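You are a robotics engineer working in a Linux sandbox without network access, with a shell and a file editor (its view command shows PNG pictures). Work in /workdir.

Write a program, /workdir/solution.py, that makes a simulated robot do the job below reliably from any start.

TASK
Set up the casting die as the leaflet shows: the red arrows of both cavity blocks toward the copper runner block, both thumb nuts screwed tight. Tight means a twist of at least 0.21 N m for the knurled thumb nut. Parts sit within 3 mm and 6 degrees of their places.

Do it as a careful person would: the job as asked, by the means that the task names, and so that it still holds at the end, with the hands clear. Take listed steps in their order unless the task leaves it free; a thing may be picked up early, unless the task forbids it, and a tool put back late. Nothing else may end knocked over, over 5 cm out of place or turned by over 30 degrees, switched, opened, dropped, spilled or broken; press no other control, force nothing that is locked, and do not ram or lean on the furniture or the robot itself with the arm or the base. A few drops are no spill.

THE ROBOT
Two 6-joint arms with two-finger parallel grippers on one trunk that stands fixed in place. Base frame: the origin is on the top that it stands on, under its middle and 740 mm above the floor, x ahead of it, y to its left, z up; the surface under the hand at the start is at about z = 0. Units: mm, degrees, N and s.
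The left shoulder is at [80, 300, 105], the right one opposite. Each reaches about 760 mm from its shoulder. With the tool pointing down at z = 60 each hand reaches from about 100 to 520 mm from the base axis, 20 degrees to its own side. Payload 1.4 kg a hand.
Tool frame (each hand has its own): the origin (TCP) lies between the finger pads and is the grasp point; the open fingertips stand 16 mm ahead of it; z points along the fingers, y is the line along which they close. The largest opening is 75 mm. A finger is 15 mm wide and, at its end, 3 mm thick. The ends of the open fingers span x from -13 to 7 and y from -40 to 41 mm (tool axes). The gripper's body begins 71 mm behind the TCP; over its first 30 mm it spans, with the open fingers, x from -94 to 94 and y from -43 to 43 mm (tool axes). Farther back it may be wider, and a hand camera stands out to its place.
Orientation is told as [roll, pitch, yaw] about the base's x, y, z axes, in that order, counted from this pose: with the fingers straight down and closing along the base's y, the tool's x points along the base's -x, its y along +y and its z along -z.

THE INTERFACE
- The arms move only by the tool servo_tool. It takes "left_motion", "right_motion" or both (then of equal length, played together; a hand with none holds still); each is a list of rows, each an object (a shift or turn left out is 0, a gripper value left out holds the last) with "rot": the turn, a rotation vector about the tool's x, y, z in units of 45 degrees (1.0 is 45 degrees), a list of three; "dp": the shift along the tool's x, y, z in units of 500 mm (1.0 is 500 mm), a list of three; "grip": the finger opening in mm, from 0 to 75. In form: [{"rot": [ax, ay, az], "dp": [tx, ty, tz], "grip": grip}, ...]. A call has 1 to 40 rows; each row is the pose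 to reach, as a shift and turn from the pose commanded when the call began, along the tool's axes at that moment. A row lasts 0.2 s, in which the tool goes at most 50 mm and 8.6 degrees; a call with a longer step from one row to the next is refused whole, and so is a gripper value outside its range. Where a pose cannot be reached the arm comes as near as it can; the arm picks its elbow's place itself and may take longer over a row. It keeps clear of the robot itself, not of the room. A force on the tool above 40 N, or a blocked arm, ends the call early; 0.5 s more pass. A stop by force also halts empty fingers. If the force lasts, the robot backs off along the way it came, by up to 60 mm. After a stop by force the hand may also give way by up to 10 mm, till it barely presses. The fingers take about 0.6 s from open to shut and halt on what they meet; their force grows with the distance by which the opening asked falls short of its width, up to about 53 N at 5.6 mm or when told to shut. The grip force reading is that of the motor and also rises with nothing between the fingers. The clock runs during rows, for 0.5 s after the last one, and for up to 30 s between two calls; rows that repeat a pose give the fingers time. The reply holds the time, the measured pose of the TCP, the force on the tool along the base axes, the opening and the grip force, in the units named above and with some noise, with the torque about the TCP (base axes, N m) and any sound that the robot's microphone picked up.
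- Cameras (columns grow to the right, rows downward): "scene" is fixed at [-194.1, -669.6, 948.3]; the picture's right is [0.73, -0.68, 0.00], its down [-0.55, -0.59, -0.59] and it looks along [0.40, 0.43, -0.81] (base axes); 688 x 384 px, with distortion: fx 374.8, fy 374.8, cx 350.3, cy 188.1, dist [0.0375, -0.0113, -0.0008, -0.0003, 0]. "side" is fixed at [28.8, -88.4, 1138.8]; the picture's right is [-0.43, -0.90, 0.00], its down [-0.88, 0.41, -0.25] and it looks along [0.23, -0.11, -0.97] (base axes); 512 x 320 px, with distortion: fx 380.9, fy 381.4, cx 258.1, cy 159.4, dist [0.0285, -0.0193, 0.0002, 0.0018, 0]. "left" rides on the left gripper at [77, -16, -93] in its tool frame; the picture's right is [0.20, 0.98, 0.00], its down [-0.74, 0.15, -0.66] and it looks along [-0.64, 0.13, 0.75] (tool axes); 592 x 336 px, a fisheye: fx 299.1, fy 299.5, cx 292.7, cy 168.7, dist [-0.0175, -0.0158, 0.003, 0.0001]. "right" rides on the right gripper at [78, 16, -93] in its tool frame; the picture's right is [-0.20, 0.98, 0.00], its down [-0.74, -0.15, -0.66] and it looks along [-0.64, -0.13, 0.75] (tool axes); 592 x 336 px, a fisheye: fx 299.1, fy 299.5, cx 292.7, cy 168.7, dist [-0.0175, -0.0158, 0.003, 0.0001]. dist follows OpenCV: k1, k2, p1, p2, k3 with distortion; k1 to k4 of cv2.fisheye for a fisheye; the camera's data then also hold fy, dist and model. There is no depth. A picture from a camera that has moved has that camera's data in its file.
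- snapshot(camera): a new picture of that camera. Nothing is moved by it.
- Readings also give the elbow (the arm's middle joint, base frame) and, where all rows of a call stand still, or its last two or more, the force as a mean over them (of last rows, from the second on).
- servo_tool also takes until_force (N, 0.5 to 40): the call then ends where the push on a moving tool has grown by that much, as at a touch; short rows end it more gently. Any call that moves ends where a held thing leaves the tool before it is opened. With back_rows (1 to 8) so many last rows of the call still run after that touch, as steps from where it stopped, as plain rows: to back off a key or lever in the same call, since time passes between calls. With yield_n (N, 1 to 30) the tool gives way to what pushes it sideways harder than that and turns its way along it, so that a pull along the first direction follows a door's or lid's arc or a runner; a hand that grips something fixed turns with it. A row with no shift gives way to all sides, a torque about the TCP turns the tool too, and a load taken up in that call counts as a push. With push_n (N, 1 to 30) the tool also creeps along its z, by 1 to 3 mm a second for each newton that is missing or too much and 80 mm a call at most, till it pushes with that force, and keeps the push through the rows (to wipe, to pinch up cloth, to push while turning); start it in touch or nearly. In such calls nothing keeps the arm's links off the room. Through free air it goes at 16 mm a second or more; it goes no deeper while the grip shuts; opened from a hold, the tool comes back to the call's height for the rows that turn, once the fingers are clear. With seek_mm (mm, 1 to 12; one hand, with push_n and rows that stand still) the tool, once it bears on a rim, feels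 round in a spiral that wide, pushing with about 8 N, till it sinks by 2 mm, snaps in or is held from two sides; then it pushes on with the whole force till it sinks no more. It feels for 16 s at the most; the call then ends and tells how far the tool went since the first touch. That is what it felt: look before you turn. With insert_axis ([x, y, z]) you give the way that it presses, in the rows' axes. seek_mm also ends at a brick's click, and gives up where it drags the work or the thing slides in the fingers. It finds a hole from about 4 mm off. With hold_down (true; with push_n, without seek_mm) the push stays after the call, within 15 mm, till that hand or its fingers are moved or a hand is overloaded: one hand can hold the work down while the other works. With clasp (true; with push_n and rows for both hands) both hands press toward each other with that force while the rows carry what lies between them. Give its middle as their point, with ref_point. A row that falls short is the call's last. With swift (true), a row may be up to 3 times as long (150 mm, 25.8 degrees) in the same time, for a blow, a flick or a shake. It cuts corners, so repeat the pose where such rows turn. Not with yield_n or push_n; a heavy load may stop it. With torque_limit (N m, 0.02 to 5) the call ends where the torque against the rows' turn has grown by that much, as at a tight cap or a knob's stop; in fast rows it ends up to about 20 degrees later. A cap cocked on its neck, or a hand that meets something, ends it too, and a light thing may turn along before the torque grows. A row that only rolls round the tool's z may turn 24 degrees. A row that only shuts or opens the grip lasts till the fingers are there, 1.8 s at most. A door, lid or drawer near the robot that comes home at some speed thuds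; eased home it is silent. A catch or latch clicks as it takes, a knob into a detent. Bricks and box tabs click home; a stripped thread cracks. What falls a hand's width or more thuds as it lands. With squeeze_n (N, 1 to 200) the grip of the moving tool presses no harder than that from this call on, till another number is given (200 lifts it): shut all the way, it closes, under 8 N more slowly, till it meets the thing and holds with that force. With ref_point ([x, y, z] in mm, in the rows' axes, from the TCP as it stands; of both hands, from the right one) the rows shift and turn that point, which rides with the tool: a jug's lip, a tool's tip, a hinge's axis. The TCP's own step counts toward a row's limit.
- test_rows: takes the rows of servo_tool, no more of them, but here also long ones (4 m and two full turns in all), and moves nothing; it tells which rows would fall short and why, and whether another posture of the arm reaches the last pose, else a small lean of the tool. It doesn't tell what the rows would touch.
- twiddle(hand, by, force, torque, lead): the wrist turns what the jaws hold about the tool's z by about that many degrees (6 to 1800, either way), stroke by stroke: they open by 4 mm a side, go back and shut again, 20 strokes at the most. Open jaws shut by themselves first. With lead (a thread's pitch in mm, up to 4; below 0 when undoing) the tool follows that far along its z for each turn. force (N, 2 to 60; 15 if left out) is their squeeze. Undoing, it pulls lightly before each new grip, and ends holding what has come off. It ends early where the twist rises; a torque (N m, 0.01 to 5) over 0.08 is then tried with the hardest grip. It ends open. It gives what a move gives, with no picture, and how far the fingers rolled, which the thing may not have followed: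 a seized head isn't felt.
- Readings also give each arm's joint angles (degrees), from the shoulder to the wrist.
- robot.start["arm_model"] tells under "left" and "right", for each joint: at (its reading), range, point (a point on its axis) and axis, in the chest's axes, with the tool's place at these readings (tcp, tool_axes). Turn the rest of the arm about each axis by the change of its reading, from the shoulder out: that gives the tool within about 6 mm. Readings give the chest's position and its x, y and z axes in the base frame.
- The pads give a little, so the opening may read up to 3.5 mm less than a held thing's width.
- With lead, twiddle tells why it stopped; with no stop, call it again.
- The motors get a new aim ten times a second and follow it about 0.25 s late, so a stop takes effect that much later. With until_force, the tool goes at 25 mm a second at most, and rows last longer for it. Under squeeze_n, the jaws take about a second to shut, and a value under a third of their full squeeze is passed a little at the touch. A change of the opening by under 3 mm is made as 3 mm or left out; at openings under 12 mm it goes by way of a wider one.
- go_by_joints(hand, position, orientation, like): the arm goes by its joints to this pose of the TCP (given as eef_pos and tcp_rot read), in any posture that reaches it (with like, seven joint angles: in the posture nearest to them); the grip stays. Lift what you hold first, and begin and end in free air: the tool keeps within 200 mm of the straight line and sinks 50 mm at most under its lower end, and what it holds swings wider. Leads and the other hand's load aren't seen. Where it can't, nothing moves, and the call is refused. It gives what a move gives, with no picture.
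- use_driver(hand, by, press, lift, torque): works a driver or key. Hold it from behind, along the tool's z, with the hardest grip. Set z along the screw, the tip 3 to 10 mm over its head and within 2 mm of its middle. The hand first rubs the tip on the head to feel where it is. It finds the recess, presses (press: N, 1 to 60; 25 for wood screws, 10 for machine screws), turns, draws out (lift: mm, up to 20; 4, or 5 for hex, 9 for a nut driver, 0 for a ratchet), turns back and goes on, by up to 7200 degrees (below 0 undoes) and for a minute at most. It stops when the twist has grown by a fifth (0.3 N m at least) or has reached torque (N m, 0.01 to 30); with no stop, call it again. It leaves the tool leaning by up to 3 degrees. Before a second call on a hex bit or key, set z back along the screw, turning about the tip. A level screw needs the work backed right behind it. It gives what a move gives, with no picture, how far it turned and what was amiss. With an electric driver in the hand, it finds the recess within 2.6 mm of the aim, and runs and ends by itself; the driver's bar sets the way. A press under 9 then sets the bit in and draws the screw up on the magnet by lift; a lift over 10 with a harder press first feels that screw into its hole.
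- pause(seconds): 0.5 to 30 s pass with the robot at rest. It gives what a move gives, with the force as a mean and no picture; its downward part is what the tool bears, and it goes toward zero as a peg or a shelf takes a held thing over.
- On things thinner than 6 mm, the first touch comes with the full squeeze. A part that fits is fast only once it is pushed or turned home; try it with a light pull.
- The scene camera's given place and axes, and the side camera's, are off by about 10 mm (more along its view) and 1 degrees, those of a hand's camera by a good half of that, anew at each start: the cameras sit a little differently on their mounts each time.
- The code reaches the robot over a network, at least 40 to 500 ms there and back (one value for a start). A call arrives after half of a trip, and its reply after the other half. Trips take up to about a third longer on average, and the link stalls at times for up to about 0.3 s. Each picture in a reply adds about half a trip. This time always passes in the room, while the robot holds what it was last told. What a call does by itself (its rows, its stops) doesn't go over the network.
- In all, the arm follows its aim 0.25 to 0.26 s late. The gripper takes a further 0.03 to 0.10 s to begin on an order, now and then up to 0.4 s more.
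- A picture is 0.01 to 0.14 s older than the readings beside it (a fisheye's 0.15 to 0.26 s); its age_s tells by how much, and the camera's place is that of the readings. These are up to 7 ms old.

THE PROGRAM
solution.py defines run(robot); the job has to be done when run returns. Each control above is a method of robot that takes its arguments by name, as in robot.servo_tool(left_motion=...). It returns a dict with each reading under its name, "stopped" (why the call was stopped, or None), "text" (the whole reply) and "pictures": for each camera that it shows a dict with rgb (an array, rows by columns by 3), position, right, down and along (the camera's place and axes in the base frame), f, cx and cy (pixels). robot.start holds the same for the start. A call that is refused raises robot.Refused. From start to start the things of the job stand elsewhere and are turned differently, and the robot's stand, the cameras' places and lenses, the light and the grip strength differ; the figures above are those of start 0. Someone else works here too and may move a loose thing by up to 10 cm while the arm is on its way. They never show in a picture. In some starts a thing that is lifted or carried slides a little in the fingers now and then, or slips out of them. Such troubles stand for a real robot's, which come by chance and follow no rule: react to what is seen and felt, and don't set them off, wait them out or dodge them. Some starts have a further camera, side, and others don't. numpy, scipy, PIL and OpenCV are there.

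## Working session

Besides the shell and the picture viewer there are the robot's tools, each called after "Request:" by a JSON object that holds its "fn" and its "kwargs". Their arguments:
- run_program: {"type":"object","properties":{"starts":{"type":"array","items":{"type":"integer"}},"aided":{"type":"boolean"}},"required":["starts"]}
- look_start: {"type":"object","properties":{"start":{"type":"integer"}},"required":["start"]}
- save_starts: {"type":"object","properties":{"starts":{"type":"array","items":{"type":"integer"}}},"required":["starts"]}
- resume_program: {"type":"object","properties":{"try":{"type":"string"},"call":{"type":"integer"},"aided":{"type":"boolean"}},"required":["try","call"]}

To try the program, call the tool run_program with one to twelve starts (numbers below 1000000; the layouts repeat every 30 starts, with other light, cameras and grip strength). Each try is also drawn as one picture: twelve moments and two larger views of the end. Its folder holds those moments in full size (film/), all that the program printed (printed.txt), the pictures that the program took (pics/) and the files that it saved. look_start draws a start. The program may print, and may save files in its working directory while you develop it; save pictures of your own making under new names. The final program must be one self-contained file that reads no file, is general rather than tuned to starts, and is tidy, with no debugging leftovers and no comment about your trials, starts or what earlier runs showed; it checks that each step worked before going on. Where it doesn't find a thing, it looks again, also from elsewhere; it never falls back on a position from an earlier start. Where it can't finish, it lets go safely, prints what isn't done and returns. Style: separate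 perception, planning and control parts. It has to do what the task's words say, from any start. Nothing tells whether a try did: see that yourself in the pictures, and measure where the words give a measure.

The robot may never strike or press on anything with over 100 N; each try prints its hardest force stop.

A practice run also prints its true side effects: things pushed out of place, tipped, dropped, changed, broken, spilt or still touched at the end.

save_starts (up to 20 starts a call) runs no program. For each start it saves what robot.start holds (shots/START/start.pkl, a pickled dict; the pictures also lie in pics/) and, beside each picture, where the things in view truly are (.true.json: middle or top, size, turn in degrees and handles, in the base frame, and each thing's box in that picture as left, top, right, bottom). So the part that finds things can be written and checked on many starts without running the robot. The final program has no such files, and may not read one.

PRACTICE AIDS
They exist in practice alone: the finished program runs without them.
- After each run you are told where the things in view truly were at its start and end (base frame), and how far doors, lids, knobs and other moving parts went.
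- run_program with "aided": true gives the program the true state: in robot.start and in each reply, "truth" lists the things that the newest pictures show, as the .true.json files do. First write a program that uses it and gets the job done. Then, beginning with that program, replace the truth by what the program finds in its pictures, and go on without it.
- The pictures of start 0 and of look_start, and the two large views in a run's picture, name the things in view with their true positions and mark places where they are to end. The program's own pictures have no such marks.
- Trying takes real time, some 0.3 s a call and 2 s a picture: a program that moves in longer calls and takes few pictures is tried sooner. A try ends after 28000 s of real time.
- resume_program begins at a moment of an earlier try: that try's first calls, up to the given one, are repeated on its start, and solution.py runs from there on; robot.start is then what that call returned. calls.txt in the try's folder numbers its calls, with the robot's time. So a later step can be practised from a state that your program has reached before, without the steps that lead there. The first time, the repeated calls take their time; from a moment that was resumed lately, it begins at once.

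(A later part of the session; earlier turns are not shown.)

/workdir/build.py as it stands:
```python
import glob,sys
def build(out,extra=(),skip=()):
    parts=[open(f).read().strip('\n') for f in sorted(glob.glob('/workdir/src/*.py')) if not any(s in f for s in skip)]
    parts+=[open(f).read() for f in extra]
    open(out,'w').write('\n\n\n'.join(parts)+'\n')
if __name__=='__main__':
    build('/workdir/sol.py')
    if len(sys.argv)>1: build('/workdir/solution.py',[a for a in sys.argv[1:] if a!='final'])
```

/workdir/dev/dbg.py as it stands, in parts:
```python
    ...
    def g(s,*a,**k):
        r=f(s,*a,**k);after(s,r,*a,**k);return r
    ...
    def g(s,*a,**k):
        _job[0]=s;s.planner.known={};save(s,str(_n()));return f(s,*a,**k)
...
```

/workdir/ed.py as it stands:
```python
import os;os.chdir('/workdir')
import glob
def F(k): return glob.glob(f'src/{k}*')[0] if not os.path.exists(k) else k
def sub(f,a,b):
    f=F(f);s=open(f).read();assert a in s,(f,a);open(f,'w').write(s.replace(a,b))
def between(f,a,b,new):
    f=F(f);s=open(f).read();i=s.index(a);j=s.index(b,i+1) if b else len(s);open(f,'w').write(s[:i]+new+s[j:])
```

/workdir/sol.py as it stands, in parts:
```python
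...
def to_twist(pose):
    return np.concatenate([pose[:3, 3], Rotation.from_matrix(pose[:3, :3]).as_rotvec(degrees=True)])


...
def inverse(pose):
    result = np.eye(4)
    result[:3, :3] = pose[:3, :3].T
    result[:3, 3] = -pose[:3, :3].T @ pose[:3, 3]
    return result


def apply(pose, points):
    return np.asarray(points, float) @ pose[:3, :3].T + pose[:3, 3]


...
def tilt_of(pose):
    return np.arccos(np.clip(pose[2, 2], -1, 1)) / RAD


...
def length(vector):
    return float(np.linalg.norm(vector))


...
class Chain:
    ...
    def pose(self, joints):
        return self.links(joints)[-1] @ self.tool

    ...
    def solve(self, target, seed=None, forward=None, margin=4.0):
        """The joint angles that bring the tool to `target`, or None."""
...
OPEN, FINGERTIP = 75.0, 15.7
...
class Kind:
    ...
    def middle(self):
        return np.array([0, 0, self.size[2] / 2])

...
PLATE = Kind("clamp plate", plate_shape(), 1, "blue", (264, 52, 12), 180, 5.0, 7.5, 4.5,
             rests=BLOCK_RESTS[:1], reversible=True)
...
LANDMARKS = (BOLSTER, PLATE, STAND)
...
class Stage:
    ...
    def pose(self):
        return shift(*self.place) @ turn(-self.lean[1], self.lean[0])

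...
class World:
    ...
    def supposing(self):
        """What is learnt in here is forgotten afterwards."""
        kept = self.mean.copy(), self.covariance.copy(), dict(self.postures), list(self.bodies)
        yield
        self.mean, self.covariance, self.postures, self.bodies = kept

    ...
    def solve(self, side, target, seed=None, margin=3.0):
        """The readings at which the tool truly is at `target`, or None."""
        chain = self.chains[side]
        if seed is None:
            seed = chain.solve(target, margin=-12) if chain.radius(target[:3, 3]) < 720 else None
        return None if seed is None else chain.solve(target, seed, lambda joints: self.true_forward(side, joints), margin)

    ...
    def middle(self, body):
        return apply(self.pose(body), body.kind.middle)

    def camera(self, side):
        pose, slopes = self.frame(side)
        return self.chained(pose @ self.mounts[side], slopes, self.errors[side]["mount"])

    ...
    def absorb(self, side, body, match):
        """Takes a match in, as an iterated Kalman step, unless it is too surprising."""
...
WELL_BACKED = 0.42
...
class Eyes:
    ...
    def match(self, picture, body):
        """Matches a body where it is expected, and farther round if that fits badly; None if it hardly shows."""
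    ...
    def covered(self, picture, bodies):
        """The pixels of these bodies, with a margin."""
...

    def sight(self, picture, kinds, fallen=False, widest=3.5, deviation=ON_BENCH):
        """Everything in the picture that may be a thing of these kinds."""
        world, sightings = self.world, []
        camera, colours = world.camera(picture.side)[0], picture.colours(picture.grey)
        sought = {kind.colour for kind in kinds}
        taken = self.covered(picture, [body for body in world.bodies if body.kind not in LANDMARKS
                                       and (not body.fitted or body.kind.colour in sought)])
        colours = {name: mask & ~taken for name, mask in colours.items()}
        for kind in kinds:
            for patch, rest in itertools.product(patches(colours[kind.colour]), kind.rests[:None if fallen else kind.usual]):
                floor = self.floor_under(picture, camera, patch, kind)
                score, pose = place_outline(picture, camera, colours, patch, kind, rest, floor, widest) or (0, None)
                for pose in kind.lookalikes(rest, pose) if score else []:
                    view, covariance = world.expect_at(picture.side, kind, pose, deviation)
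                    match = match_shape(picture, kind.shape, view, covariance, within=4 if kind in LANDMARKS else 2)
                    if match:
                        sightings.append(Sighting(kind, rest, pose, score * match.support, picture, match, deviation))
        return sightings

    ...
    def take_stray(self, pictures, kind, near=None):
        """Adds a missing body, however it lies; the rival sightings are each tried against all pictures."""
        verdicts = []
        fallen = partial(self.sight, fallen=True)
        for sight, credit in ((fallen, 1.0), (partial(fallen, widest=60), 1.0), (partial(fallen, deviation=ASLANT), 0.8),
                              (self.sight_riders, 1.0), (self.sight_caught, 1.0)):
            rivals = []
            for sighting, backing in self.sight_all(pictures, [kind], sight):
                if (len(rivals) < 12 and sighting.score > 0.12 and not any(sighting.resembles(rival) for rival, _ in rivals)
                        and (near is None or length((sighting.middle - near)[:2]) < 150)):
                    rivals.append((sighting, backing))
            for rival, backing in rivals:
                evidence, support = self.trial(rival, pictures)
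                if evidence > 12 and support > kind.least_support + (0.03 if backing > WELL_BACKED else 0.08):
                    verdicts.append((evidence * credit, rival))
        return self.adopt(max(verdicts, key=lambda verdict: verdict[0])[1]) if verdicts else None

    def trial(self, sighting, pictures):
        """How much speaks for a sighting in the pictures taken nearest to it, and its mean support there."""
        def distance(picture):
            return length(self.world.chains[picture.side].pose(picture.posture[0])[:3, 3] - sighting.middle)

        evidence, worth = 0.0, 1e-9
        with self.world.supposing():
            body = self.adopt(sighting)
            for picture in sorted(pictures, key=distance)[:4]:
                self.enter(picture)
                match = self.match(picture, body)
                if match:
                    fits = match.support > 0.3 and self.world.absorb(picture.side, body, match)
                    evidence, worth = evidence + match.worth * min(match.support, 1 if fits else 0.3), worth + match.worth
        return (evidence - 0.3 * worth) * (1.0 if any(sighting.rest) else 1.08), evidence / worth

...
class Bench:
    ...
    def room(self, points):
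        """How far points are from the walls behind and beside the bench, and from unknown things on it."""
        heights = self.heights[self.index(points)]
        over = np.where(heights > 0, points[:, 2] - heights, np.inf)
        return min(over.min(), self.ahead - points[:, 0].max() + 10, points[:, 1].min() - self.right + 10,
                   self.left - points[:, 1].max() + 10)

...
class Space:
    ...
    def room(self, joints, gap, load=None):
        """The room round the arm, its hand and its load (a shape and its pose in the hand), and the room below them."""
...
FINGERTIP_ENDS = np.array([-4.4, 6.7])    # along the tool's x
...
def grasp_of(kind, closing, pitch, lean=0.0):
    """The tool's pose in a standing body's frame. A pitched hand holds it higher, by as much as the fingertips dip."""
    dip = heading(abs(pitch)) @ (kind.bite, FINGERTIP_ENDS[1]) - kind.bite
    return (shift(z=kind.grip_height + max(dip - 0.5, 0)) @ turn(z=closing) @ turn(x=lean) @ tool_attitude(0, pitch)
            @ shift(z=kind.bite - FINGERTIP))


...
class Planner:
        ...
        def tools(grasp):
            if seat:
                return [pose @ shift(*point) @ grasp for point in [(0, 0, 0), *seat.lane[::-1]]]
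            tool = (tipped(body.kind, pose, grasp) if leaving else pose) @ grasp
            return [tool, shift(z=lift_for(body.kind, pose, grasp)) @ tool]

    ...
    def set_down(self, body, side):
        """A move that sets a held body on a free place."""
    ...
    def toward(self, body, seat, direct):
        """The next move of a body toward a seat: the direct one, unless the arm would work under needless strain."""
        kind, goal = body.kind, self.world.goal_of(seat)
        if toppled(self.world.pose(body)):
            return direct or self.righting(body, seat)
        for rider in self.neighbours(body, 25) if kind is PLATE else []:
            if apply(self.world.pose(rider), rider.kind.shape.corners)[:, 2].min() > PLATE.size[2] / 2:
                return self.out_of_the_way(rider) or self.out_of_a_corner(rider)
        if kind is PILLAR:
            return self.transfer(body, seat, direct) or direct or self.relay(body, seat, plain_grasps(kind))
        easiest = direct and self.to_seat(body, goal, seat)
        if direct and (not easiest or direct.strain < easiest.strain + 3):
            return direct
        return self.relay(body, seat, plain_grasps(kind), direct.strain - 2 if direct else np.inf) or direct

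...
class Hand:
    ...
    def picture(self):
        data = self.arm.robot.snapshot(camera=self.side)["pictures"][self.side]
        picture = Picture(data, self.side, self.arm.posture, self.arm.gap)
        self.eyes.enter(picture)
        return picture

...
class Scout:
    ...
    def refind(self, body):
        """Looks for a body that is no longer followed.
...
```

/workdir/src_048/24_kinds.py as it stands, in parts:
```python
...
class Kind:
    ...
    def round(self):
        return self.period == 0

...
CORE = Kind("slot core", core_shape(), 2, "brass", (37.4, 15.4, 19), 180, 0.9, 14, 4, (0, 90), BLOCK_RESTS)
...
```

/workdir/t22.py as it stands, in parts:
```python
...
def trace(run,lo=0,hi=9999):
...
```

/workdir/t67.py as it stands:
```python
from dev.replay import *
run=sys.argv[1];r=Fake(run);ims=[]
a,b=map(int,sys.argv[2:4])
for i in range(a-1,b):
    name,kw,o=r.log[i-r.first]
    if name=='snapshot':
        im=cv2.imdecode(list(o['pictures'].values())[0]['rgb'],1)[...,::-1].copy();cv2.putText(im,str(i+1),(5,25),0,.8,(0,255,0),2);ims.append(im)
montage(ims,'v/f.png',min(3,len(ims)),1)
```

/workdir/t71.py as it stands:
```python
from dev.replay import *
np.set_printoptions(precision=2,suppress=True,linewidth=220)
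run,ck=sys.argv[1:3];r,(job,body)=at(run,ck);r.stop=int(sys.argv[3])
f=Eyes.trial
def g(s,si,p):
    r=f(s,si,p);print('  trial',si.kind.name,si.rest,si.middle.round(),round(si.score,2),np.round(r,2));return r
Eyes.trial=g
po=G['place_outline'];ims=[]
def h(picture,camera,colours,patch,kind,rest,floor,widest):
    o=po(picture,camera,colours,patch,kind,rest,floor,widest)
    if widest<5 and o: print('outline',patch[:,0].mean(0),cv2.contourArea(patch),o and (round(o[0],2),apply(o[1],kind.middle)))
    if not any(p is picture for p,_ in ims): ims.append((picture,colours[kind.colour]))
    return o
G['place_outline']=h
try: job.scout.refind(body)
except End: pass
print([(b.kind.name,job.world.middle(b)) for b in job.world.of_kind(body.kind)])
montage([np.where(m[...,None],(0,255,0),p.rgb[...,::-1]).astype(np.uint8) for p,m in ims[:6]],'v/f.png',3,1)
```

View /workdir/v/f.png

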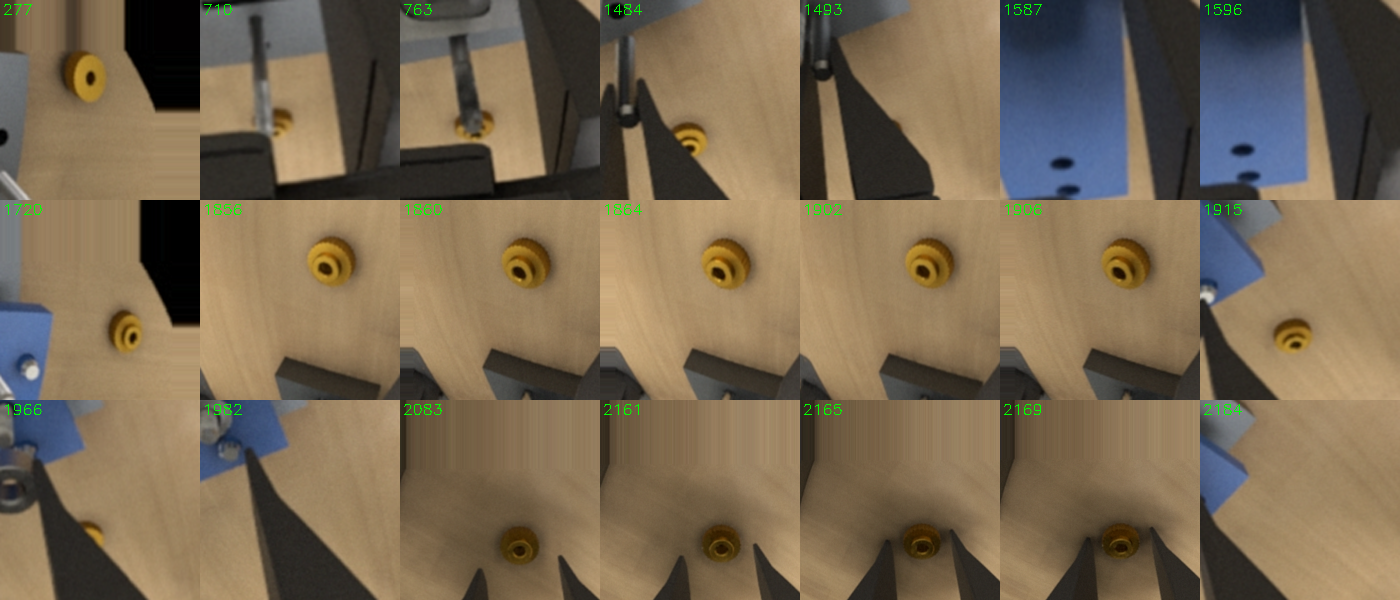

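```bash
cd /workdir && export OMP_NUM_THREADS=1 && ls runs/048_start150 runs/048_start151 runs/048_start163 runs/048_start155| grep "ck_[rt]" | tr '\n' ' '; cat > t87.py <<'E'
from dev.replay import *
np.set_printoptions(precision=1,suppress=True,linewidth=220)
r,(job,t)=at('048_start150','t1446');W=job.world;P=job.planner;P.hampering=lambda *a:0
h=job.hands['right'];b=h.load;g=inverse(W.pose(b))@W.pose('right');print(g[:3,3],to_twist(inverse(grasp_of(CORE,0,10))@g),CORE.closings,apply(g,[(x,0,FINGERTIP) for x in FINGERTIP_ENDS]))
f=P.effort
def e(sp,tools,gap):
    o=f(sp,tools,gap);q=W.solve(sp.side,tools[0],None,margin=4.5);print(round(o[0],1),None if q is None else np.round(sp.room(q,gap),1));n[0]+=1
    if n[0]>12: raise End()
    return o
n=[0];P.effort=e
try: P.set_down(b,'right')
except End: pass
except Trouble as t: print(t)
E
python3 t87.py; tail -5 runs/048_start151/trace.txt | cut -c1-150; cat src/24_kinds.py | sed -n 1,82p; cat src/36_finder.py
```

```text
ck_r1243.pkl ck_r615.pkl ck_r901.pkl ck_t1241.pkl ck_t1445.pkl ck_t1446.pkl ck_t1447.pkl ck_t1448.pkl ck_t1449.pkl ck_t615.pkl ck_t900.pkl ck_r1024.pkl ck_r731.pkl ck_r952.pkl ck_t1022.pkl ck_t729.pkl ck_t936.pkl ck_r1221.pkl ck_r1308.pkl ck_r1869.pkl ck_r2075.pkl ck_r2083.pkl ck_r584.pkl ck_r998.pkl ck_t1221.pkl ck_t1307.pkl ck_t1868.pkl ck_t1925.pkl ck_t2075.pkl ck_t2083.pkl ck_t583.pkl ck_t997.pkl ck_r1105.pkl ck_r1279.pkl ck_r1855.pkl ck_t1104.pkl ck_t1277.pkl ck_t1852.pkl [-0.1 -4.1 17.7] [  0.6  -4.1   8.7  -4.2 -12.2  90.7] (0, 90) [[ 0.  -9.9  2.4]
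 [ 0.1  1.2  1.4]]
inf [15.8  1.2]
inf [25.   1.2]
inf [15.   1.2]
inf None
inf [14.8  1.2]
inf None
inf [18.5  1.2]
inf None
inf [25.   1.2]
inf [25.   1.2]
inf [25.   1.2]
inf None
inf [8.4 1.2]
  1245 READ 3 False []
  1283 READ 13 False [('guide pillar', '[461.7 163.7 11.1]', 92)]
  1290 READ 3 False []
  1328 READ 13 False [('guide pillar', '[321.5 -12.9 42.7]', 83)]
  1334 READ 3 False []
STANDING = (0, 0)


@dataclass(eq=False)
class Kind:
    """A sort of thing on the bench. Its frame is at the middle of its foot, x along the die."""
    name: str
    shape: Shape
    count: int
    colour: str
    size: tuple
    period: float                # the turn about z after which it looks the same; 0 if it is round
    weight: float = 0.0
    grip_height: float = 0.0     # where the pads take it, above its foot
    bite: float = 0.0            # how far the fingertips reach past that point
    closings: tuple = (0,)       # the turns of the hand in which it can be taken; 0 closes along its y
    rests: tuple = (STANDING,)   # the tilts about y and x in which it may lie, the usual ones first
    usual: int = 1               # how many of them need no fall
    tipping: float = 14.0        # let go at up to this tilt, it drops onto its foot
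    reversible: bool = False     # whether it looks the same upside down
    least_support: float = 0.4   # the share of its edges that a picture has to bear out

    @property
    def round(self):
        return self.period == 0

    @property
    def middle(self):
        return np.array([0, 0, self.size[2] / 2])

    @property
    def sides(self):
        """The rests in which it lies on a side."""
        return [rest for rest in self.rests if 90 in np.abs(rest)]

    @cached_property
    def spins(self):
        """The turns after which it looks the same."""
        flips = [np.eye(4)] + [shift(z=self.size[2]) @ turn(y=180)] * self.reversible
        return np.array([flip @ turn(z=angle) for flip in flips for angle in np.arange(0, 360, self.period or 15)])

    def on_floor(self, pose, floor=0.0):
        """A pose raised or lowered till the thing touches the floor."""
        return shift(z=floor - apply(pose, self.shape.corners)[:, 2].min()) @ pose

    def resting(self, rest, x, y, yaw, floor=0.0):
        """Its pose when it lies in one of its rests (tilts about y and x), its middle over x, y."""
        return self.on_floor(flat(x, y, yaw) @ turn(y=rest[0]) @ turn(x=rest[1]) @ shift(*-self.middle), floor)

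    def lookalikes(self, rest, pose):
        """The poses in a rest that have the outline of this one."""
        if self.round or self.reversible or rest[0] == 180 or not any(rest):
            return [pose]
        middle = apply(pose, self.middle)
        return [pose, shift(*middle) @ turn(z=180) @ shift(*-middle) @ pose]


BLOCK_RESTS = ((0, 0), (0, 90), (90, 0), (180, 0))

BOLSTER = Kind("bolster", bolster_shape(), 1, "grey", (270, 90, 22), 180)
STAND = Kind("pin stand", stand_shape(), 1, "brown", (220, 52, 22), 180)
PLATE = Kind("clamp plate", plate_shape(), 1, "blue", (264, 52, 12), 180, 5.0, 7.5, 4.5,
             rests=BLOCK_RESTS[:1], reversible=True)
COPPER = Kind("copper runner block", copper_shape(), 1, "copper", (28, 50, 38), 180, 5.0, 29, 9, (0, 90), BLOCK_RESTS)
CAVITY = Kind("cavity block", cavity_shape(), 2, "pale", (69.8, 49.4, 20), 360, 5.2, 14.5, 5, (0, 180),
              BLOCK_RESTS + ((0, -90), (-90, 0)))
CORE = Kind("slot core", core_shape(), 2, "brass", (37.4, 15.4, 19), 180, 0.9, 14, 4, (0, 90), BLOCK_RESTS)
COVER = Kind("cover block", cover_shape(), 2, "dark", (69.1, 49.8, 12), 180, 2.6, 7.5, 4,
             rests=BLOCK_RESTS[:3], reversible=True)
PILLAR = Kind("guide pillar", turned_shape([(4, 0, 2, 5), (5, 2, 60, 5), (5, 60, 62, 4)]), 2, "pale",
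              (10, 10, 62), 0, 0.4, 52, 8, rests=((90, 0),), tipping=0, reversible=True, least_support=0.33)
BUSH = Kind("sprue bush", turned_shape([(7, 0, 11.5, 7), (13.7, 11.5, 24, 13.7)], 9.7), 1, "brass",
            (27.4, 27.4, 24), 0, 0.5, 18.5, 3.5, rests=((0, 0), (90, 0), (60, 0), (180, 0)), usual=3, tipping=9)
CONE = Kind("pouring cone", turned_shape([(8.3, 0, 12, 8.3), (20.7, 20.7, 36, 20.7)], 17.2), 1, "pale",
            (41.4, 41.4, 36), 0, 0.5, 29, 7, rests=((0, 0), (90, 0), (59, 0), (180, 0)), usual=3, tipping=7)
WASHER = Kind("thick washer", turned_shape([(9.9, 0, 11.7, 9.9)], 4.5, 4.5), 2, "pale", (19.8, 19.8, 11.7), 0, 0.2, 7.5, 4,
              rests=((0, 0), (90, 0)), reversible=True, least_support=0.37)
NUT = Kind("thumb nut", turned_shape([(7.5, 0, 5, 7.5), (14.7, 5, 14, 14.7)], 4.4, 4.4), 2, "brass",
           (29, 29, 14), 0, 0.5, 9, 5.5, rests=((0, 0), (90, 0), (180, 0)))

LANDMARKS = (BOLSTER, PLATE, STAND)
LOOSE = (COPPER, CAVITY, CORE, COVER, BUSH, CONE, WASHER, NUT)
# ======================================================================================
# Perception: finding things that are not followed yet
# ======================================================================================


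@dataclass
class Sighting:
    kind: Kind
    rest: tuple
    pose: np.ndarray
    score: float
    picture: Picture
    match: Match
    deviation: np.ndarray
    in_seat: bool = False

    @property
    def middle(self):
        return apply(self.pose, self.kind.middle)

    def resembles(self, other):
        return self.rest == other.rest and length(self.middle - other.middle) < 5 and self.pose[:3, 2] @ other.pose[:3, 2] > 0.9


def on_level(camera, rays, z):
    """Where rays given in the camera's frame meet a level plane."""
    rays = rays @ camera[:3, :3].T
    return camera[:2, 3] + rays[..., :2] * ((z - camera[2, 3]) / np.minimum(rays[..., 2], -0.05))[..., None]


def patches(mask, least=25):
    """The outlines of a mask's connected patches."""
    mask = cv2.morphologyEx(mask.astype(np.uint8), cv2.MORPH_CLOSE, np.ones((3, 3)))
    contours, _ = cv2.findContours(cv2.morphologyEx(mask, cv2.MORPH_OPEN, np.ones((2, 2))),
                                   cv2.RETR_EXTERNAL, cv2.CHAIN_APPROX_NONE)
    return [contour for contour in contours if cv2.contourArea(contour) >= least]


def shadow_of(kind, pose, eye, level):
    """The outline that a thing throws on a level plane as seen from `eye`."""
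    corners = apply(pose, kind.shape.corners[kind.shape.corners[:, 2] <= kind.size[2] + 0.1])
    points = eye[:2] + (corners[:, :2] - eye[:2]) * ((level - eye[2]) / (corners[:, 2:] - eye[2]))
    return cv2.convexHull(points.astype(np.float32))[:, 0]


def colour_fit(picture, kind, view, twists, mask):
    """For each twist of a big thing, how well its top lies on its colour and the bench round it beside that."""
    half = np.array(kind.size) / 2
    grid = np.array(list(itertools.product(np.linspace(-1, 1, 7), (-1, 1), (0,))))
    ends = np.array([(-1, 0, 0), (1, 0, 0)])
    inside = np.vstack([grid, ends]) * (half - 7) + (0, 0, kind.size[2])
    points = np.vstack([inside, np.vstack([grid, ends]) * (half + 8 + kind.size[2])])
    moved = points + twists[:, None, :3] + np.cross(twists[:, None, 3:] * RAD, points)
    verdicts = np.where(picture.blind, 0, np.where(mask, 1, -1)).astype(np.int8)
    verdicts = picture.lookup(verdicts, picture.project(apply(view, moved)))
    return verdicts[:, :len(inside)].mean(axis=1) - np.maximum(verdicts[:, len(inside):], 0).mean(axis=1)


def place_outline(picture, camera, colours, patch, kind, rest, floor, widest):
    """Slides and turns a thing's outline over a patch of its colour: the best pose and its score, or None.

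    The patch may be up to `widest` times as large as the outline.
    """
    eye, level = camera[:3, 3], apply(kind.resting(rest, 0, 0, 0, floor), kind.middle)[2]
    border = on_level(camera, picture.rays(patch[:, 0]), level)
    middle = (border.min(axis=0) + border.max(axis=0)) / 2
    area = cv2.contourArea(shadow_of(kind, kind.resting(rest, *middle, 0, floor), eye, level))
    share = cv2.contourArea(border.astype(np.float32)) / area
    if length(middle - eye[:2]) > 2.2 * (eye[2] - level) or not 0.3 < share < widest:
        return None

    cell = area ** 0.5 / 18
    reach = int((length(kind.size) * 0.5 + kind.size[2] * 0.6) / cell) + 4
    low, high = border.min(axis=0) - reach * cell, border.max(axis=0) + reach * cell
    grid = np.stack(np.meshgrid(*(np.arange(a, b, cell) for a, b in zip(low, high)), [level]), axis=-1)[:, :, 0]
    pixels = picture.project(apply(inverse(camera), grid))
    filled = cv2.drawContours(colours[kind.colour].astype(np.uint8), [patch], 0, 1, -1) > 0
    inside = picture.sample(np.select([filled, colours["wood"], picture.blind], [1, -1, 0], -0.2).astype(np.float32), pixels)
    outside = picture.sample(np.select([filled, colours["wood"], picture.blind], [-1, 1, 0], 0.5).astype(np.float32), pixels)

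    yaws = np.arange(0, 360 if kind.round else 180, 4 if kind in LANDMARKS else 12)
    if kind.round and rest[0] % 180 == 0:
        yaws = yaws[:1]
    best = (0.0, None)
    for yaw in yaws:
        outline = (shadow_of(kind, kind.resting(rest, *middle, yaw, floor), eye, level) - middle) / cell + reach
        core = cv2.fillConvexPoly(np.zeros((2 * reach + 1,) * 2, np.float32), (outline * 16 + 0.5).astype(np.int32), 1, shift=4)
        ring = cv2.dilate(core, np.ones((7, 7))) - core
        scores = (cv2.matchTemplate(inside, core / core.sum(), cv2.TM_CCORR)
                  + cv2.matchTemplate(outside, ring / max(ring.sum(), 1), cv2.TM_CCORR)) / 2
        _, score, _, place = cv2.minMaxLoc(scores)
        if score > best[0]:
            best = (score, kind.resting(rest, *(low + (np.array(place) + reach) * cell), yaw, floor))
    return best if best[0] > 0.4 else None
```

```bash
cd /workdir && export OMP_NUM_THREADS=1 && grep -A6 "^1022 TROUBLE" runs/048_start151/trace.txt | cut -c1-120; timeout 500 python3 t71.py 048_start151 r952 970 2>&1 | tail -22; cp v/f.png v/g.png; timeout 300 python3 t71.py 048_start151 r1024 1046 2>&1 | tail -12; python3 - <<'E'
import cv2,numpy as np
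a,b=cv2.imread('/workdir/v/g.png'),cv2.imread('/workdir/v/f.png');print(a.shape,b.shape)
cv2.imwrite('/workdir/v/f.png',np.vstack([a[:340],b[:340,:a.shape[1]]]) if a.shape[1]<=b.shape[1] else a)
E
```

```text
1022 TROUBLE no way is found to take the guide pillar to its place
  1040 READ 3 True []
  1049 READ 3 True []
  1068 READ 9 True [('guide pillar', '[431.3 -36.5 11.7]', 88)]
  1074 READ 3 True []
  1091 READ 8 True [('guide pillar', '[504.5 642.9 5.0]', 90)]
  1097 READ 3 True []
outline [ 64.01 159.99] 219.0 (0.41, array([  43.36, -365.76,    5.  ]))
outline [209.03  81.06] 940.0 (0.83, array([ 209.2 , -283.72,    5.  ]))
outline [256.13  19.22] 660.5 (0.45, array([ 211.42, -282.12,    5.  ]))
outline [333.6   28.99] 912.0 (0.66, array([ 211.37, -279.98,    5.  ]))
  trial guide pillar (90, 0) [ 211. -280.    5.] 0.29 [7.54 0.36]
  trial guide pillar (90, 0) [ 211. -280.    5.] 0.29 [7.8  0.36]
outline [ 64.01 159.99] 219.0 (0.41, array([  43.36, -365.79,    5.  ]))
outline [209.03  81.06] 940.0 (0.83, array([ 209.2 , -283.74,    5.  ]))
outline [256.13  19.22] 660.5 (0.45, array([ 211.42, -282.14,    5.  ]))
outline [333.6   28.99] 912.0 (0.66, array([ 211.38, -279.99,    5.  ]))
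  trial guide pillar (90, 0) [ 209. -284.    5.] 0.33 [14.19  0.42]
  trial guide pillar (0, 0) [ 291. -178.   49.] 0.3 [-1.73  0.28]
[('guide pillar', array([ 272.55, -438.12,   34.55])), ('guide pillar', array([ 207.85, -283.7 ,    0.61]))]
outline [345.94  35.62] 1072.0 (0.75, array([ 208.17, -281.37,    5.  ]))
  trial guide pillar (90, 0) [ 208. -281.    5.] 0.33 [8.75 0.37]
  trial guide pillar (90, 0) [ 208. -281.    5.] 0.33 [6.01 0.35]
outline [ 70.63 161.78] 349.5 (0.41, array([  63.63, -387.77,    5.  ]))
outline [207.99  69.45] 968.0 (0.83, array([ 208.96, -283.72,    5.  ]))
outline [470.89 141.64] 640.5 (0.54, array([ 336.01, -114.68,   40.84]))
outline [274.54  17.32] 604.0 (0.41, array([ 211.73, -281.94,    5.  ]))
outline [280.55 223.51] 1607.0 (0.52, array([331.7 , -68.32,  27.16]))
outline [352.69 228.14] 2511.0 (0.47, array([ 251.94, -117.59,   27.16]))
outline [345.94  35.62] 1072.0 (0.75, array([ 208.19, -281.45,    5.  ]))
  trial guide pillar (90, 0) [ 209. -284.    5.] 0.36 [7.85 0.36]
[('guide pillar', array([ 291.39, -178.42,   36.98]))]
(336, 1776, 3) (336, 1776, 3)
```

View /workdir/v/f.png

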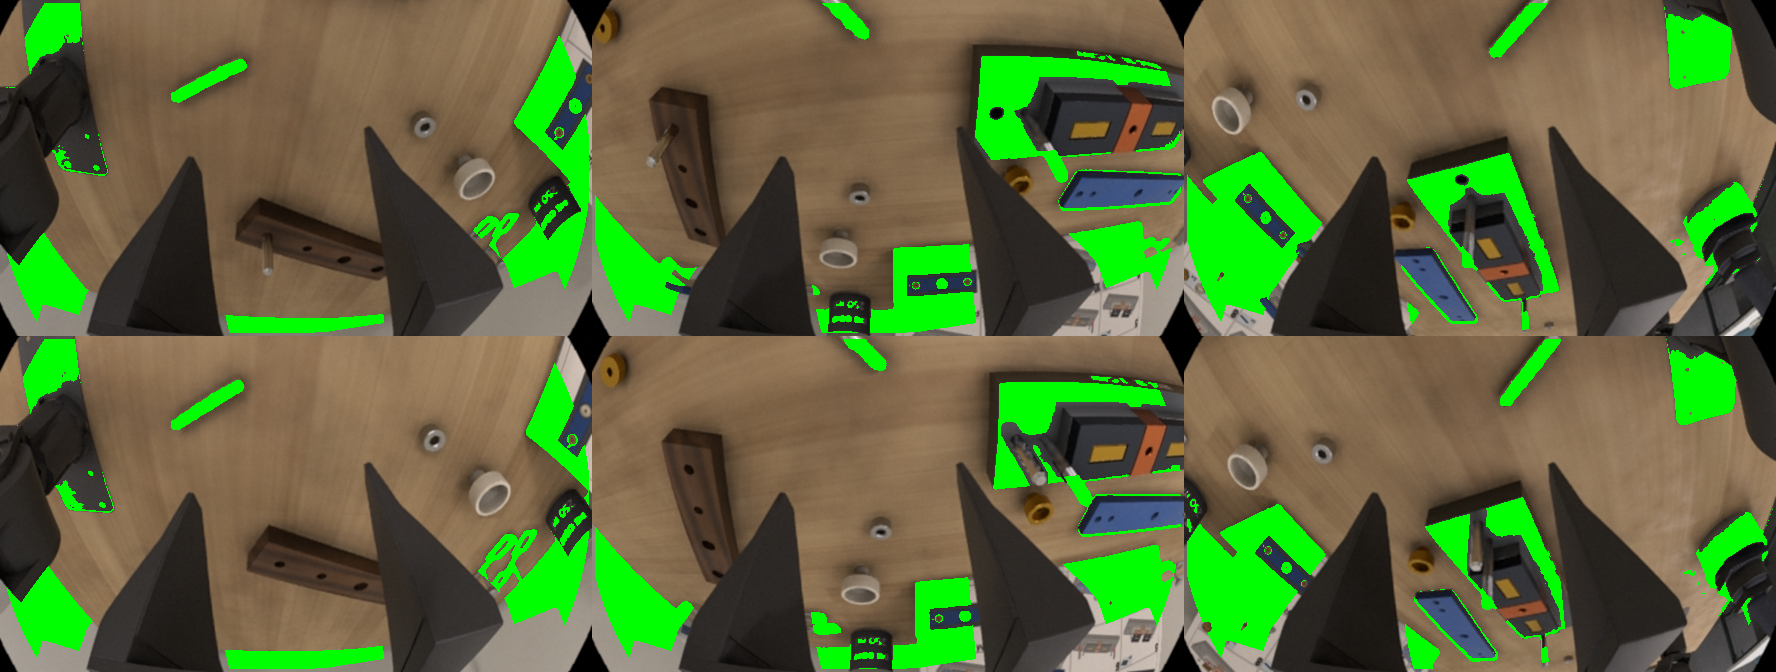

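```bash
cd /workdir && export OMP_NUM_THREADS=1 && timeout 500 python3 t71.py 048_start163 r1855 1864 2>&1 | tail -14; cp v/f.png v/g.png; python3 t67.py 048_start163 1855 1864; python3 - <<'E'
import cv2,numpy as np
a,b=cv2.imread('/workdir/v/g.png'),cv2.imread('/workdir/v/f.png');print(a.shape,b.shape)
b=cv2.resize(b,(a.shape[1],int(b.shape[0]*a.shape[1]/b.shape[1])))
cv2.imwrite('/workdir/v/f.png',np.vstack([a[:340],b[:400]]))
E
sed -n '/def colours/,/^$/p' src/30_picture.py; sed -n '/def colours/,$p' src/30_picture.py | tail -22
```

```text
outline [351.28  86.71] 1814.0 (0.57, array([255.58, 259.02,  31.9 ]))
  trial thick washer (90, 0) [294. 241.  70.] 0.28 [3.47 0.33]
  trial thick washer (90, 0) [300. 238.  70.] 0.25 [-13.06   0.18]
  trial thick washer (90, 0) [262. 269.  32.] 0.24 [-5.43  0.24]
  trial thick washer (90, 0) [318. 270.  70.] 0.19 [-16.33   0.17]
  trial thick washer (90, 0) [265. 209.  70.] 0.16 [5.55 0.34]
outline [248.96 291.92] 48.0 (0.54, array([ 290.71, -131.43,    5.85]))
outline [51.6  66.17] 211.5 (0.42, array([ 96.58, 215.6 ,   5.85]))
outline [264.1   32.27] 3658.5 (0.44, array([317.99, 270.25,  65.94]))
outline [ 45.62 155.76] 279.0 (0.42, array([304.49,  18.12,  65.94]))
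outline [292.06  12.74] 2001.0 (0.45, array([262.4 , 266.59,  27.85]))
outline [287.62 117.46] 499.0 (0.41, array([294.54, 243.97,  65.94]))
outline [351.28  86.71] 1814.0 (0.55, array([255.55, 259.85,  27.85]))
[('thick washer', array([385.28,   2.58,   5.82]))]
(336, 1776, 3) (336, 1776, 3)
    def colours(self, grey):
        """Masks of the colours, told against the bench's wood; `grey` marks pixels known to be grey."""
        red, green, blue = np.moveaxis(np.log(cv2.GaussianBlur(self.rgb, (0, 0), 0.8) + 6), -1, 0)
        warmth, tint = red - blue, green - (red + blue) / 2
        neutral = np.median(warmth[grey])
        wood = ~self.blind & (np.abs(warmth - neutral - 0.35) < 0.17) & (green > 4.3)
        if wood.sum() < 500:
            wood = ~self.blind
        warmth, tint, light = (channel - np.median(channel[wood]) for channel in (warmth, tint, green))
        cool, warm = warmth < -0.15, warmth > 0.22
        grey = cool & (warmth > -0.8)
        masks = {
            "wood": ~cool & ~warm & (np.abs(tint) < 0.04) & (light > -0.9) & (light < 0.45),
            "blue": warmth < -0.8,
            "grey": grey,
            "pale": grey & (light > -0.55),
            "dark": (cool | (light < -1.0)) & ~warm & (light < -0.3) & (warmth > -0.95),
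            "brown": ~cool & (tint < -0.04) & (light < -0.3) & (warmth < 0.45),
            "copper": warm & (tint < 0.1 * warmth),
            "brass": warm & (tint > 0.1 * warmth),
            "red": (tint < -0.12) & (warmth > 0),
        }
        glint = (self.rgb[..., 0] > 225) & (light > 0.3)
        for metal in ("brass", "copper"):
            masks[metal] = grown_into(masks[metal], glint | (~cool & (tint > 0.04) & (metal == "brass")))
        return {name: mask & ~self.blind for name, mask in masks.items()}

        masks = {
            "wood": ~cool & ~warm & (np.abs(tint) < 0.04) & (light > -0.9) & (light < 0.45),
            "blue": warmth < -0.8,
            "grey": grey,
            "pale": grey & (light > -0.55),
            "dark": (cool | (light < -1.0)) & ~warm & (light < -0.3) & (warmth > -0.95),
            "brown": ~cool & (tint < -0.04) & (light < -0.3) & (warmth < 0.45),
            "copper": warm & (tint < 0.1 * warmth),
            "brass": warm & (tint > 0.1 * warmth),
            "red": (tint < -0.12) & (warmth > 0),
        }
        glint = (self.rgb[..., 0] > 225) & (light > 0.3)
        for metal in ("brass", "copper"):
            masks[metal] = grown_into(masks[metal], glint | (~cool & (tint > 0.04) & (metal == "brass")))
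        return {name: mask & ~self.blind for name, mask in masks.items()}


def grown_into(mask, more):
    """The mask with those patches of `more` that touch it."""
    _, labels = cv2.connectedComponents(cv2.dilate((mask | more).astype(np.uint8), np.ones((3, 3))))
    return np.isin(labels, np.unique(labels[mask])) & (cv2.morphologyEx(
        (mask | more).astype(np.uint8), cv2.MORPH_CLOSE, np.ones((3, 3))) > 0)
```

View /workdir/v/f.png

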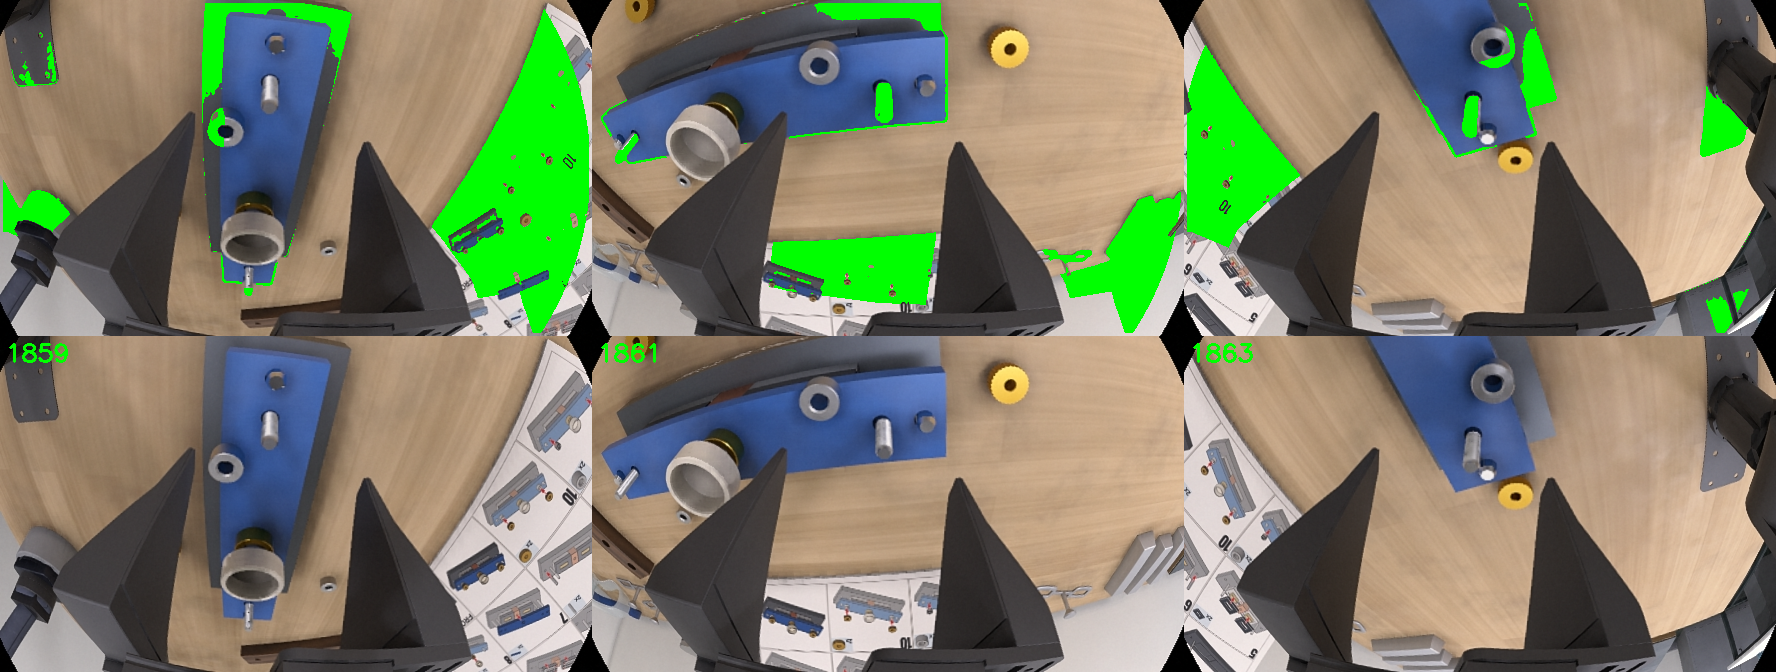

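```bash
cd /workdir && export OMP_NUM_THREADS=1 && cat > e5.py <<'E'
from ed import *
sub('38','''        sought = {kind.colour for kind in kinds}
        taken = self.covered(picture, [body for body in world.bodies if body.kind not in LANDMARKS
                                       and (not body.fitted or body.kind.colour in sought)])
''','''        taken = self.accounted_for(picture, {kind.colour for kind in kinds})
''')
sub('38','''    def sight(self, picture, kinds, fallen=False''','''    def accounted_for(self, picture, colours):
        """The pixels of the small bodies. A thing may lie on the die, so of its parts only those of these colours count."""
        mask = np.zeros_like(picture.blind)
        for body in sorted(self.world.bodies, key=lambda body: self.world.pose(body)[2, 3]):
            if body.fitted and body.kind.colour not in colours:
                mask &= ~self.covered(picture, [body])
            elif body.kind not in LANDMARKS:
                mask |= self.covered(picture, [body])
        return mask

    def sight(self, picture, kinds, fallen=False''')
sub('38','''                if evidence > 12 and support > kind.least_support + (0.03 if backing > WELL_BACKED else 0.08):''',
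'''                if evidence > 12 and support > kind.least_support + (0.01 if backing > WELL_BACKED else 0.08):''')
sub('38','''        evidence, worth = 0.0, 1e-9
        with self.world.supposing():''','''        evidence, worth, chance = 0.0, 1e-9, sighting.kind.least_support - 0.1
        with self.world.supposing():''')
sub('38','''                    fits = match.support > 0.3 and self.world.absorb(picture.side, body, match)
                    evidence, worth = evidence + match.worth * min(match.support, 1 if fits else 0.3), worth + match.worth
        return (evidence - 0.3 * worth)''','''                    fits = match.support > chance and self.world.absorb(picture.side, body, match)
                    evidence += match.worth * min(match.support, 1 if fits else chance)
                    worth += match.worth
            if self.world.bottom(body) < -2:
                return 0.0, 0.0
        return (evidence - chance * worth)''')
sub('34','''    def camera(self, side):''','''    def bottom(self, body):
        return apply(self.pose(body), body.kind.shape.corners)[:, 2].min()

    def camera(self, side):''')
sub('52','''            if apply(self.world.pose(rider), rider.kind.shape.corners)[:, 2].min() > PLATE.size[2] / 2:''','''            if self.world.bottom(rider) > PLATE.size[2] / 2:''')
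E
python3 e5.py && python3 build.py && cat > t88.py <<'E'
from dev.replay import *
np.set_printoptions(precision=1,suppress=True,linewidth=220)
def one(a):
    run,ck,stop,*f=a.split(':');r,(job,body)=at(run,ck);r.stop=int(stop);known=list(job.world.bodies)
    if f: body.fallen=True
    try: job.scout.refind(body)
    except End: pass
    except AssertionError as e: print('diverged')
    W=job.world
    return a,[(b.kind.name,W.middle(b),round(tilt_of(W.pose(b)))) for b in W.bodies if b not in known]
if __name__=='__main__':
    from multiprocessing import Pool
    for o in Pool(2).imap(one,sys.argv[1:]): print(*o,flush=True)
E
python3 t88.py 048_start163:r1855:1864 048_start151:r952:970 048_start151:r1024:1041 048_start155:r2075:2082:f 048_start155:r2083:2090:f
```

```text
048_start163:r1855:1864 [('thick washer', array([269.1, 208.5,  65.9]), 0)]
048_start151:r952:970 []
048_start151:r1024:1041 [('guide pillar', array([ 206.8, -286.2,    5. ]), 90)]
048_start155:r2075:2082:f [('thumb nut', array([281.8, -16.9,   7. ]), 180)]
048_start155:r2083:2090:f [('thumb nut', array([281.6, -16.7,   7. ]), 180)]
```

```bash
cd /workdir && export OMP_NUM_THREADS=1 && timeout 200 python3 t71.py 048_start151 r952 970 2>&1 | grep -v outline; cat > t89.py <<'E'
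from dev.replay import *
import re
np.set_printoptions(precision=1,suppress=True,linewidth=220)
def one(a):
    f,force=a
    d=os.path.dirname(f);n=int(f.split('ck_r')[-1][:-4]);run=os.path.basename(d)
    L=[l for l in open(d+'/trace.txt') if ' READ ' in l and int(l.split()[0])>n]
    if not L: return run,n,'no read'
    stop=int(L[0].split()[0])
    try: r,(job,body)=at(run,f'r{n}')
    except Exception as e: return run,n,'old'
    r.stop=stop;known=list(job.world.bodies)
    if force: body.fallen=True
    try: job.scout.refind(body)
    except End: pass
    except AssertionError as e: return run,n,'diverged'
    W=job.world;new=[(W.middle(b),round(tilt_of(W.pose(b)))) for b in W.bodies if b not in known]
    old=[(np.array([float(x) for x in p.split()]),int(t)) for p,t in re.findall(r"'\[([^\]]*)\]', (\d+)\)",L[0])]
    same=len(new)==len(old) and all(length(a[0]-b[0])<2.5 and abs(a[1]-b[1])<8 for a,b in zip(new,old))
    return (run,n,body.kind.name,'same') if same else (run,n,body.kind.name,'OLD',old,'NEW',new)
if __name__=='__main__':
    from multiprocessing import Pool
    fs=sorted(f for p in sys.argv[2:] for f in glob.glob(f'/workdir/runs/{p}*/ck_r*.pkl'));k=0
    for o in Pool(2).imap(one,[(f,sys.argv[1]=='f') for f in fs]):
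        if o[-1]=='same': k+=1
        else: print(*o,flush=True)
    print(k,'same of',len(fs))
E
timeout 380 python3 t89.py f 048
```

```text
  trial guide pillar (90, 0) [ 211. -280.    5.] 0.29 [16.24  0.36]
  trial guide pillar (90, 0) [ 211. -280.    5.] 0.29 [16.45  0.36]
  trial guide pillar (90, 0) [ 209. -284.    5.] 0.33 [0. 0.]
  trial guide pillar (0, 0) [ 291. -178.   49.] 0.3 [5.39 0.28]
[('guide pillar', array([ 272.41, -438.13,   34.55]))]
048_start151 1024 guide pillar OLD [] NEW [(array([ 206.8, -286.2,    5. ]), 90)]
048_start151 952 guide pillar OLD [(array([ 207.9, -283.7,    0.6]), 89)] NEW []
048_start153 2277 thick washer OLD [(array([301.7, -74.8,  66. ]), 0)] NEW [(array([298.7, -77.6,  66. ]), 0)]
048_start155 2075 thumb nut OLD [(array([280. , -18.2,   6.9]), 0)] NEW [(array([281.8, -16.9,   7. ]), 180)]
048_start155 2083 thumb nut OLD [(array([280.9, -17.2,   7. ]), 0)] NEW [(array([281.6, -16.7,   7. ]), 180)]
048_start163 1855 thick washer OLD [] NEW [(array([269.1, 208.5,  65.9]), 0)]
43 same of 49
```

```bash
cd /workdir && export OMP_NUM_THREADS=1 && python3 - <<'E'
from ed import *
sub('38','''                if evidence > 12 and support > kind.least_support + (0.01 if backing > WELL_BACKED else 0.08):''',
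'''                if evidence > 12 and support > kind.least_support + (0.01 if backing > kind.least_support + 0.02 else 0.08):''')
E
python3 build.py; timeout 570 python3 t89.py f 048_start151 047 046 045 044 043
```

```text
043_start72 876 diverged
043_start83 408 diverged
043_start83 518 diverged
043_start94 1494 diverged
043_start94 1542 pouring cone OLD [(array([ 63.7, 208. ,  19.8]), 62)] NEW []
043_start94 1564 pouring cone OLD [(array([ 64.8, 210.8,  16.6]), 62)] NEW []
045_start100 1033 diverged
045_start100 1058 diverged
045_start100 1116 divergedmultiprocessing.pool.RemoteTraceback: 
"""
Traceback (most recent call last):
  File "/workdir/t89.py", line 14, in one
    try: job.scout.refind(body)
         ~~~~~~~~~~~~~~~~^^^^^^
  File "sol", line 2940, in refind
  File "sol", line 2916, in search
  File "sol", line 2907, in look_round
  File "sol", line 2892, in visit
  File "sol", line 2812, in hampering
  File "sol", line 2283, in known_hampering
  File "sol", line 2282, in <genexpr>
ValueError: not enough values to unpack (expected 3, got 2)
"""

The above exception was the direct cause of the following exception:

Traceback (most recent call last):
  File "/workdir/t89.py", line 24, in <module>
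    for o in Pool(2).imap(one,[(f,sys.argv[1]=='f') for f in fs]):
             ~~~~~~~~~~~~^^^^^^^^^^^^^^^^^^^^^^^^^^^^^^^^^^^^^^^^
ValueError: not enough values to unpack (expected 3, got 2)
```

```bash
cd /workdir && export OMP_NUM_THREADS=1 && (timeout 400 python3 t89.py f 047 048_start151 2>&1 | tail); grep "READ\|TROUBLE" runs/043_start94/trace.txt | tail -8 | cut -c1-120;  timeout 150 python3 t71.py 043_start94 r1542 1556 2>&1 | grep -v outline | tail
```

```text
047_start122 1058 cavity block OLD [(array([175.7,  37.5,  20.5]), 17)] NEW [(array([183.6,  41.4,  22.2]), 16)]
047_start131 812 cover block OLD [] NEW [(array([269.4, -14.8,  41.1]), 1)]
048_start151 1024 guide pillar OLD [] NEW [(array([ 206.8, -286.2,    5. ]), 90)]
048_start151 952 guide pillar OLD [(array([ 207.9, -283.7,    0.6]), 89)] NEW [(array([ 208.5, -284.5,    5. ]), 90)]
14 same of 18
  1520 READ 3 False [('pouring cone', '[65.0 209.8 17.3]', 62)]
1541 TROUBLE the pouring cone isn't where it was
  1558 READ 3 True [('pouring cone', '[63.7 208.0 19.8]', 62)]
1564 TROUBLE the pouring cone isn't where it was
  1580 READ 3 True [('pouring cone', '[64.8 210.8 16.6]', 62)]
1587 TROUBLE the right arm fell short of a pose
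1588 TROUBLE the right arm fell short of a pose
1589 TROUBLE the right arm fell short of a pose
[]
Traceback (most recent call last):
  File "/workdir/t71.py", line 18, in <module>
    montage([np.where(m[...,None],(0,255,0),p.rgb[...,::-1]).astype(np.uint8) for p,m in ims[:6]],'v/f.png',3,1)
    ~~~~~~~^^^^^^^^^^^^^^^^^^^^^^^^^^^^^^^^^^^^^^^^^^^^^^^^^^^^^^^^^^^^^^^^^^^^^^^^^^^^^^^^^^^^^^^^^^^^^^^^^^^^^
  File "/workdir/tools_montage.py", line 5, in montage
    h=max(i.shape[0] for i in ims);w=max(i.shape[1] for i in ims)
ValueError: max() iterable argument is empty
```

```bash
cd /workdir && export OMP_NUM_THREADS=1 && grep "READ\|TROUBLE\|TAKE cav\|PUT" runs/047_start122/trace.txt | head -12 | cut -c1-140; grep -A9 "^1058\|^1057" runs/047_start122/trace.txt | cut -c1-120 | head -14; timeout 250 python3 t71.py 047_start122 r1058 1075 2>&1 | grep -v outline | tail -14
```

```text
  417 PUT True [160.0 -20.0 0.0] 0
598 TAKE cavity block right pitch 0 tilt 0  cost 7.3 5.0 seat [334.4 -381.7 -0.1]
1031 TAKE cavity block left pitch 0 tilt 0  cost 12.1 2.3 relay [276.7 317.0 -0.1]
  1058 PUT False [170.0 40.0 0.0] 0
  1077 READ 3 True [('cavity block', '[175.7 37.5 20.5]', 17)]
1161 TAKE cavity block right pitch 10 tilt 17  cost 10.4 5.7 seat [178.7 37.7 11.0]
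1423 TROUBLE the slot core isn't where it was
  1430 READ 3 False [('slot core', '[211.5 21.8 9.5]', 0)]
  2573 PUT True [210.0 40.0 0.0] 0
[('cavity block', array([ 292.52, -203.34,   26.08]))]
Traceback (most recent call last):
  File "/workdir/t71.py", line 18, in <module>
    montage([np.where(m[...,None],(0,255,0),p.rgb[...,::-1]).astype(np.uint8) for p,m in ims[:6]],'v/f.png',3,1)
    ~~~~~~~^^^^^^^^^^^^^^^^^^^^^^^^^^^^^^^^^^^^^^^^^^^^^^^^^^^^^^^^^^^^^^^^^^^^^^^^^^^^^^^^^^^^^^^^^^^^^^^^^^^^^
  File "/workdir/tools_montage.py", line 5, in montage
    h=max(i.shape[0] for i in ims);w=max(i.shape[1] for i in ims)
ValueError: max() iterable argument is empty
```

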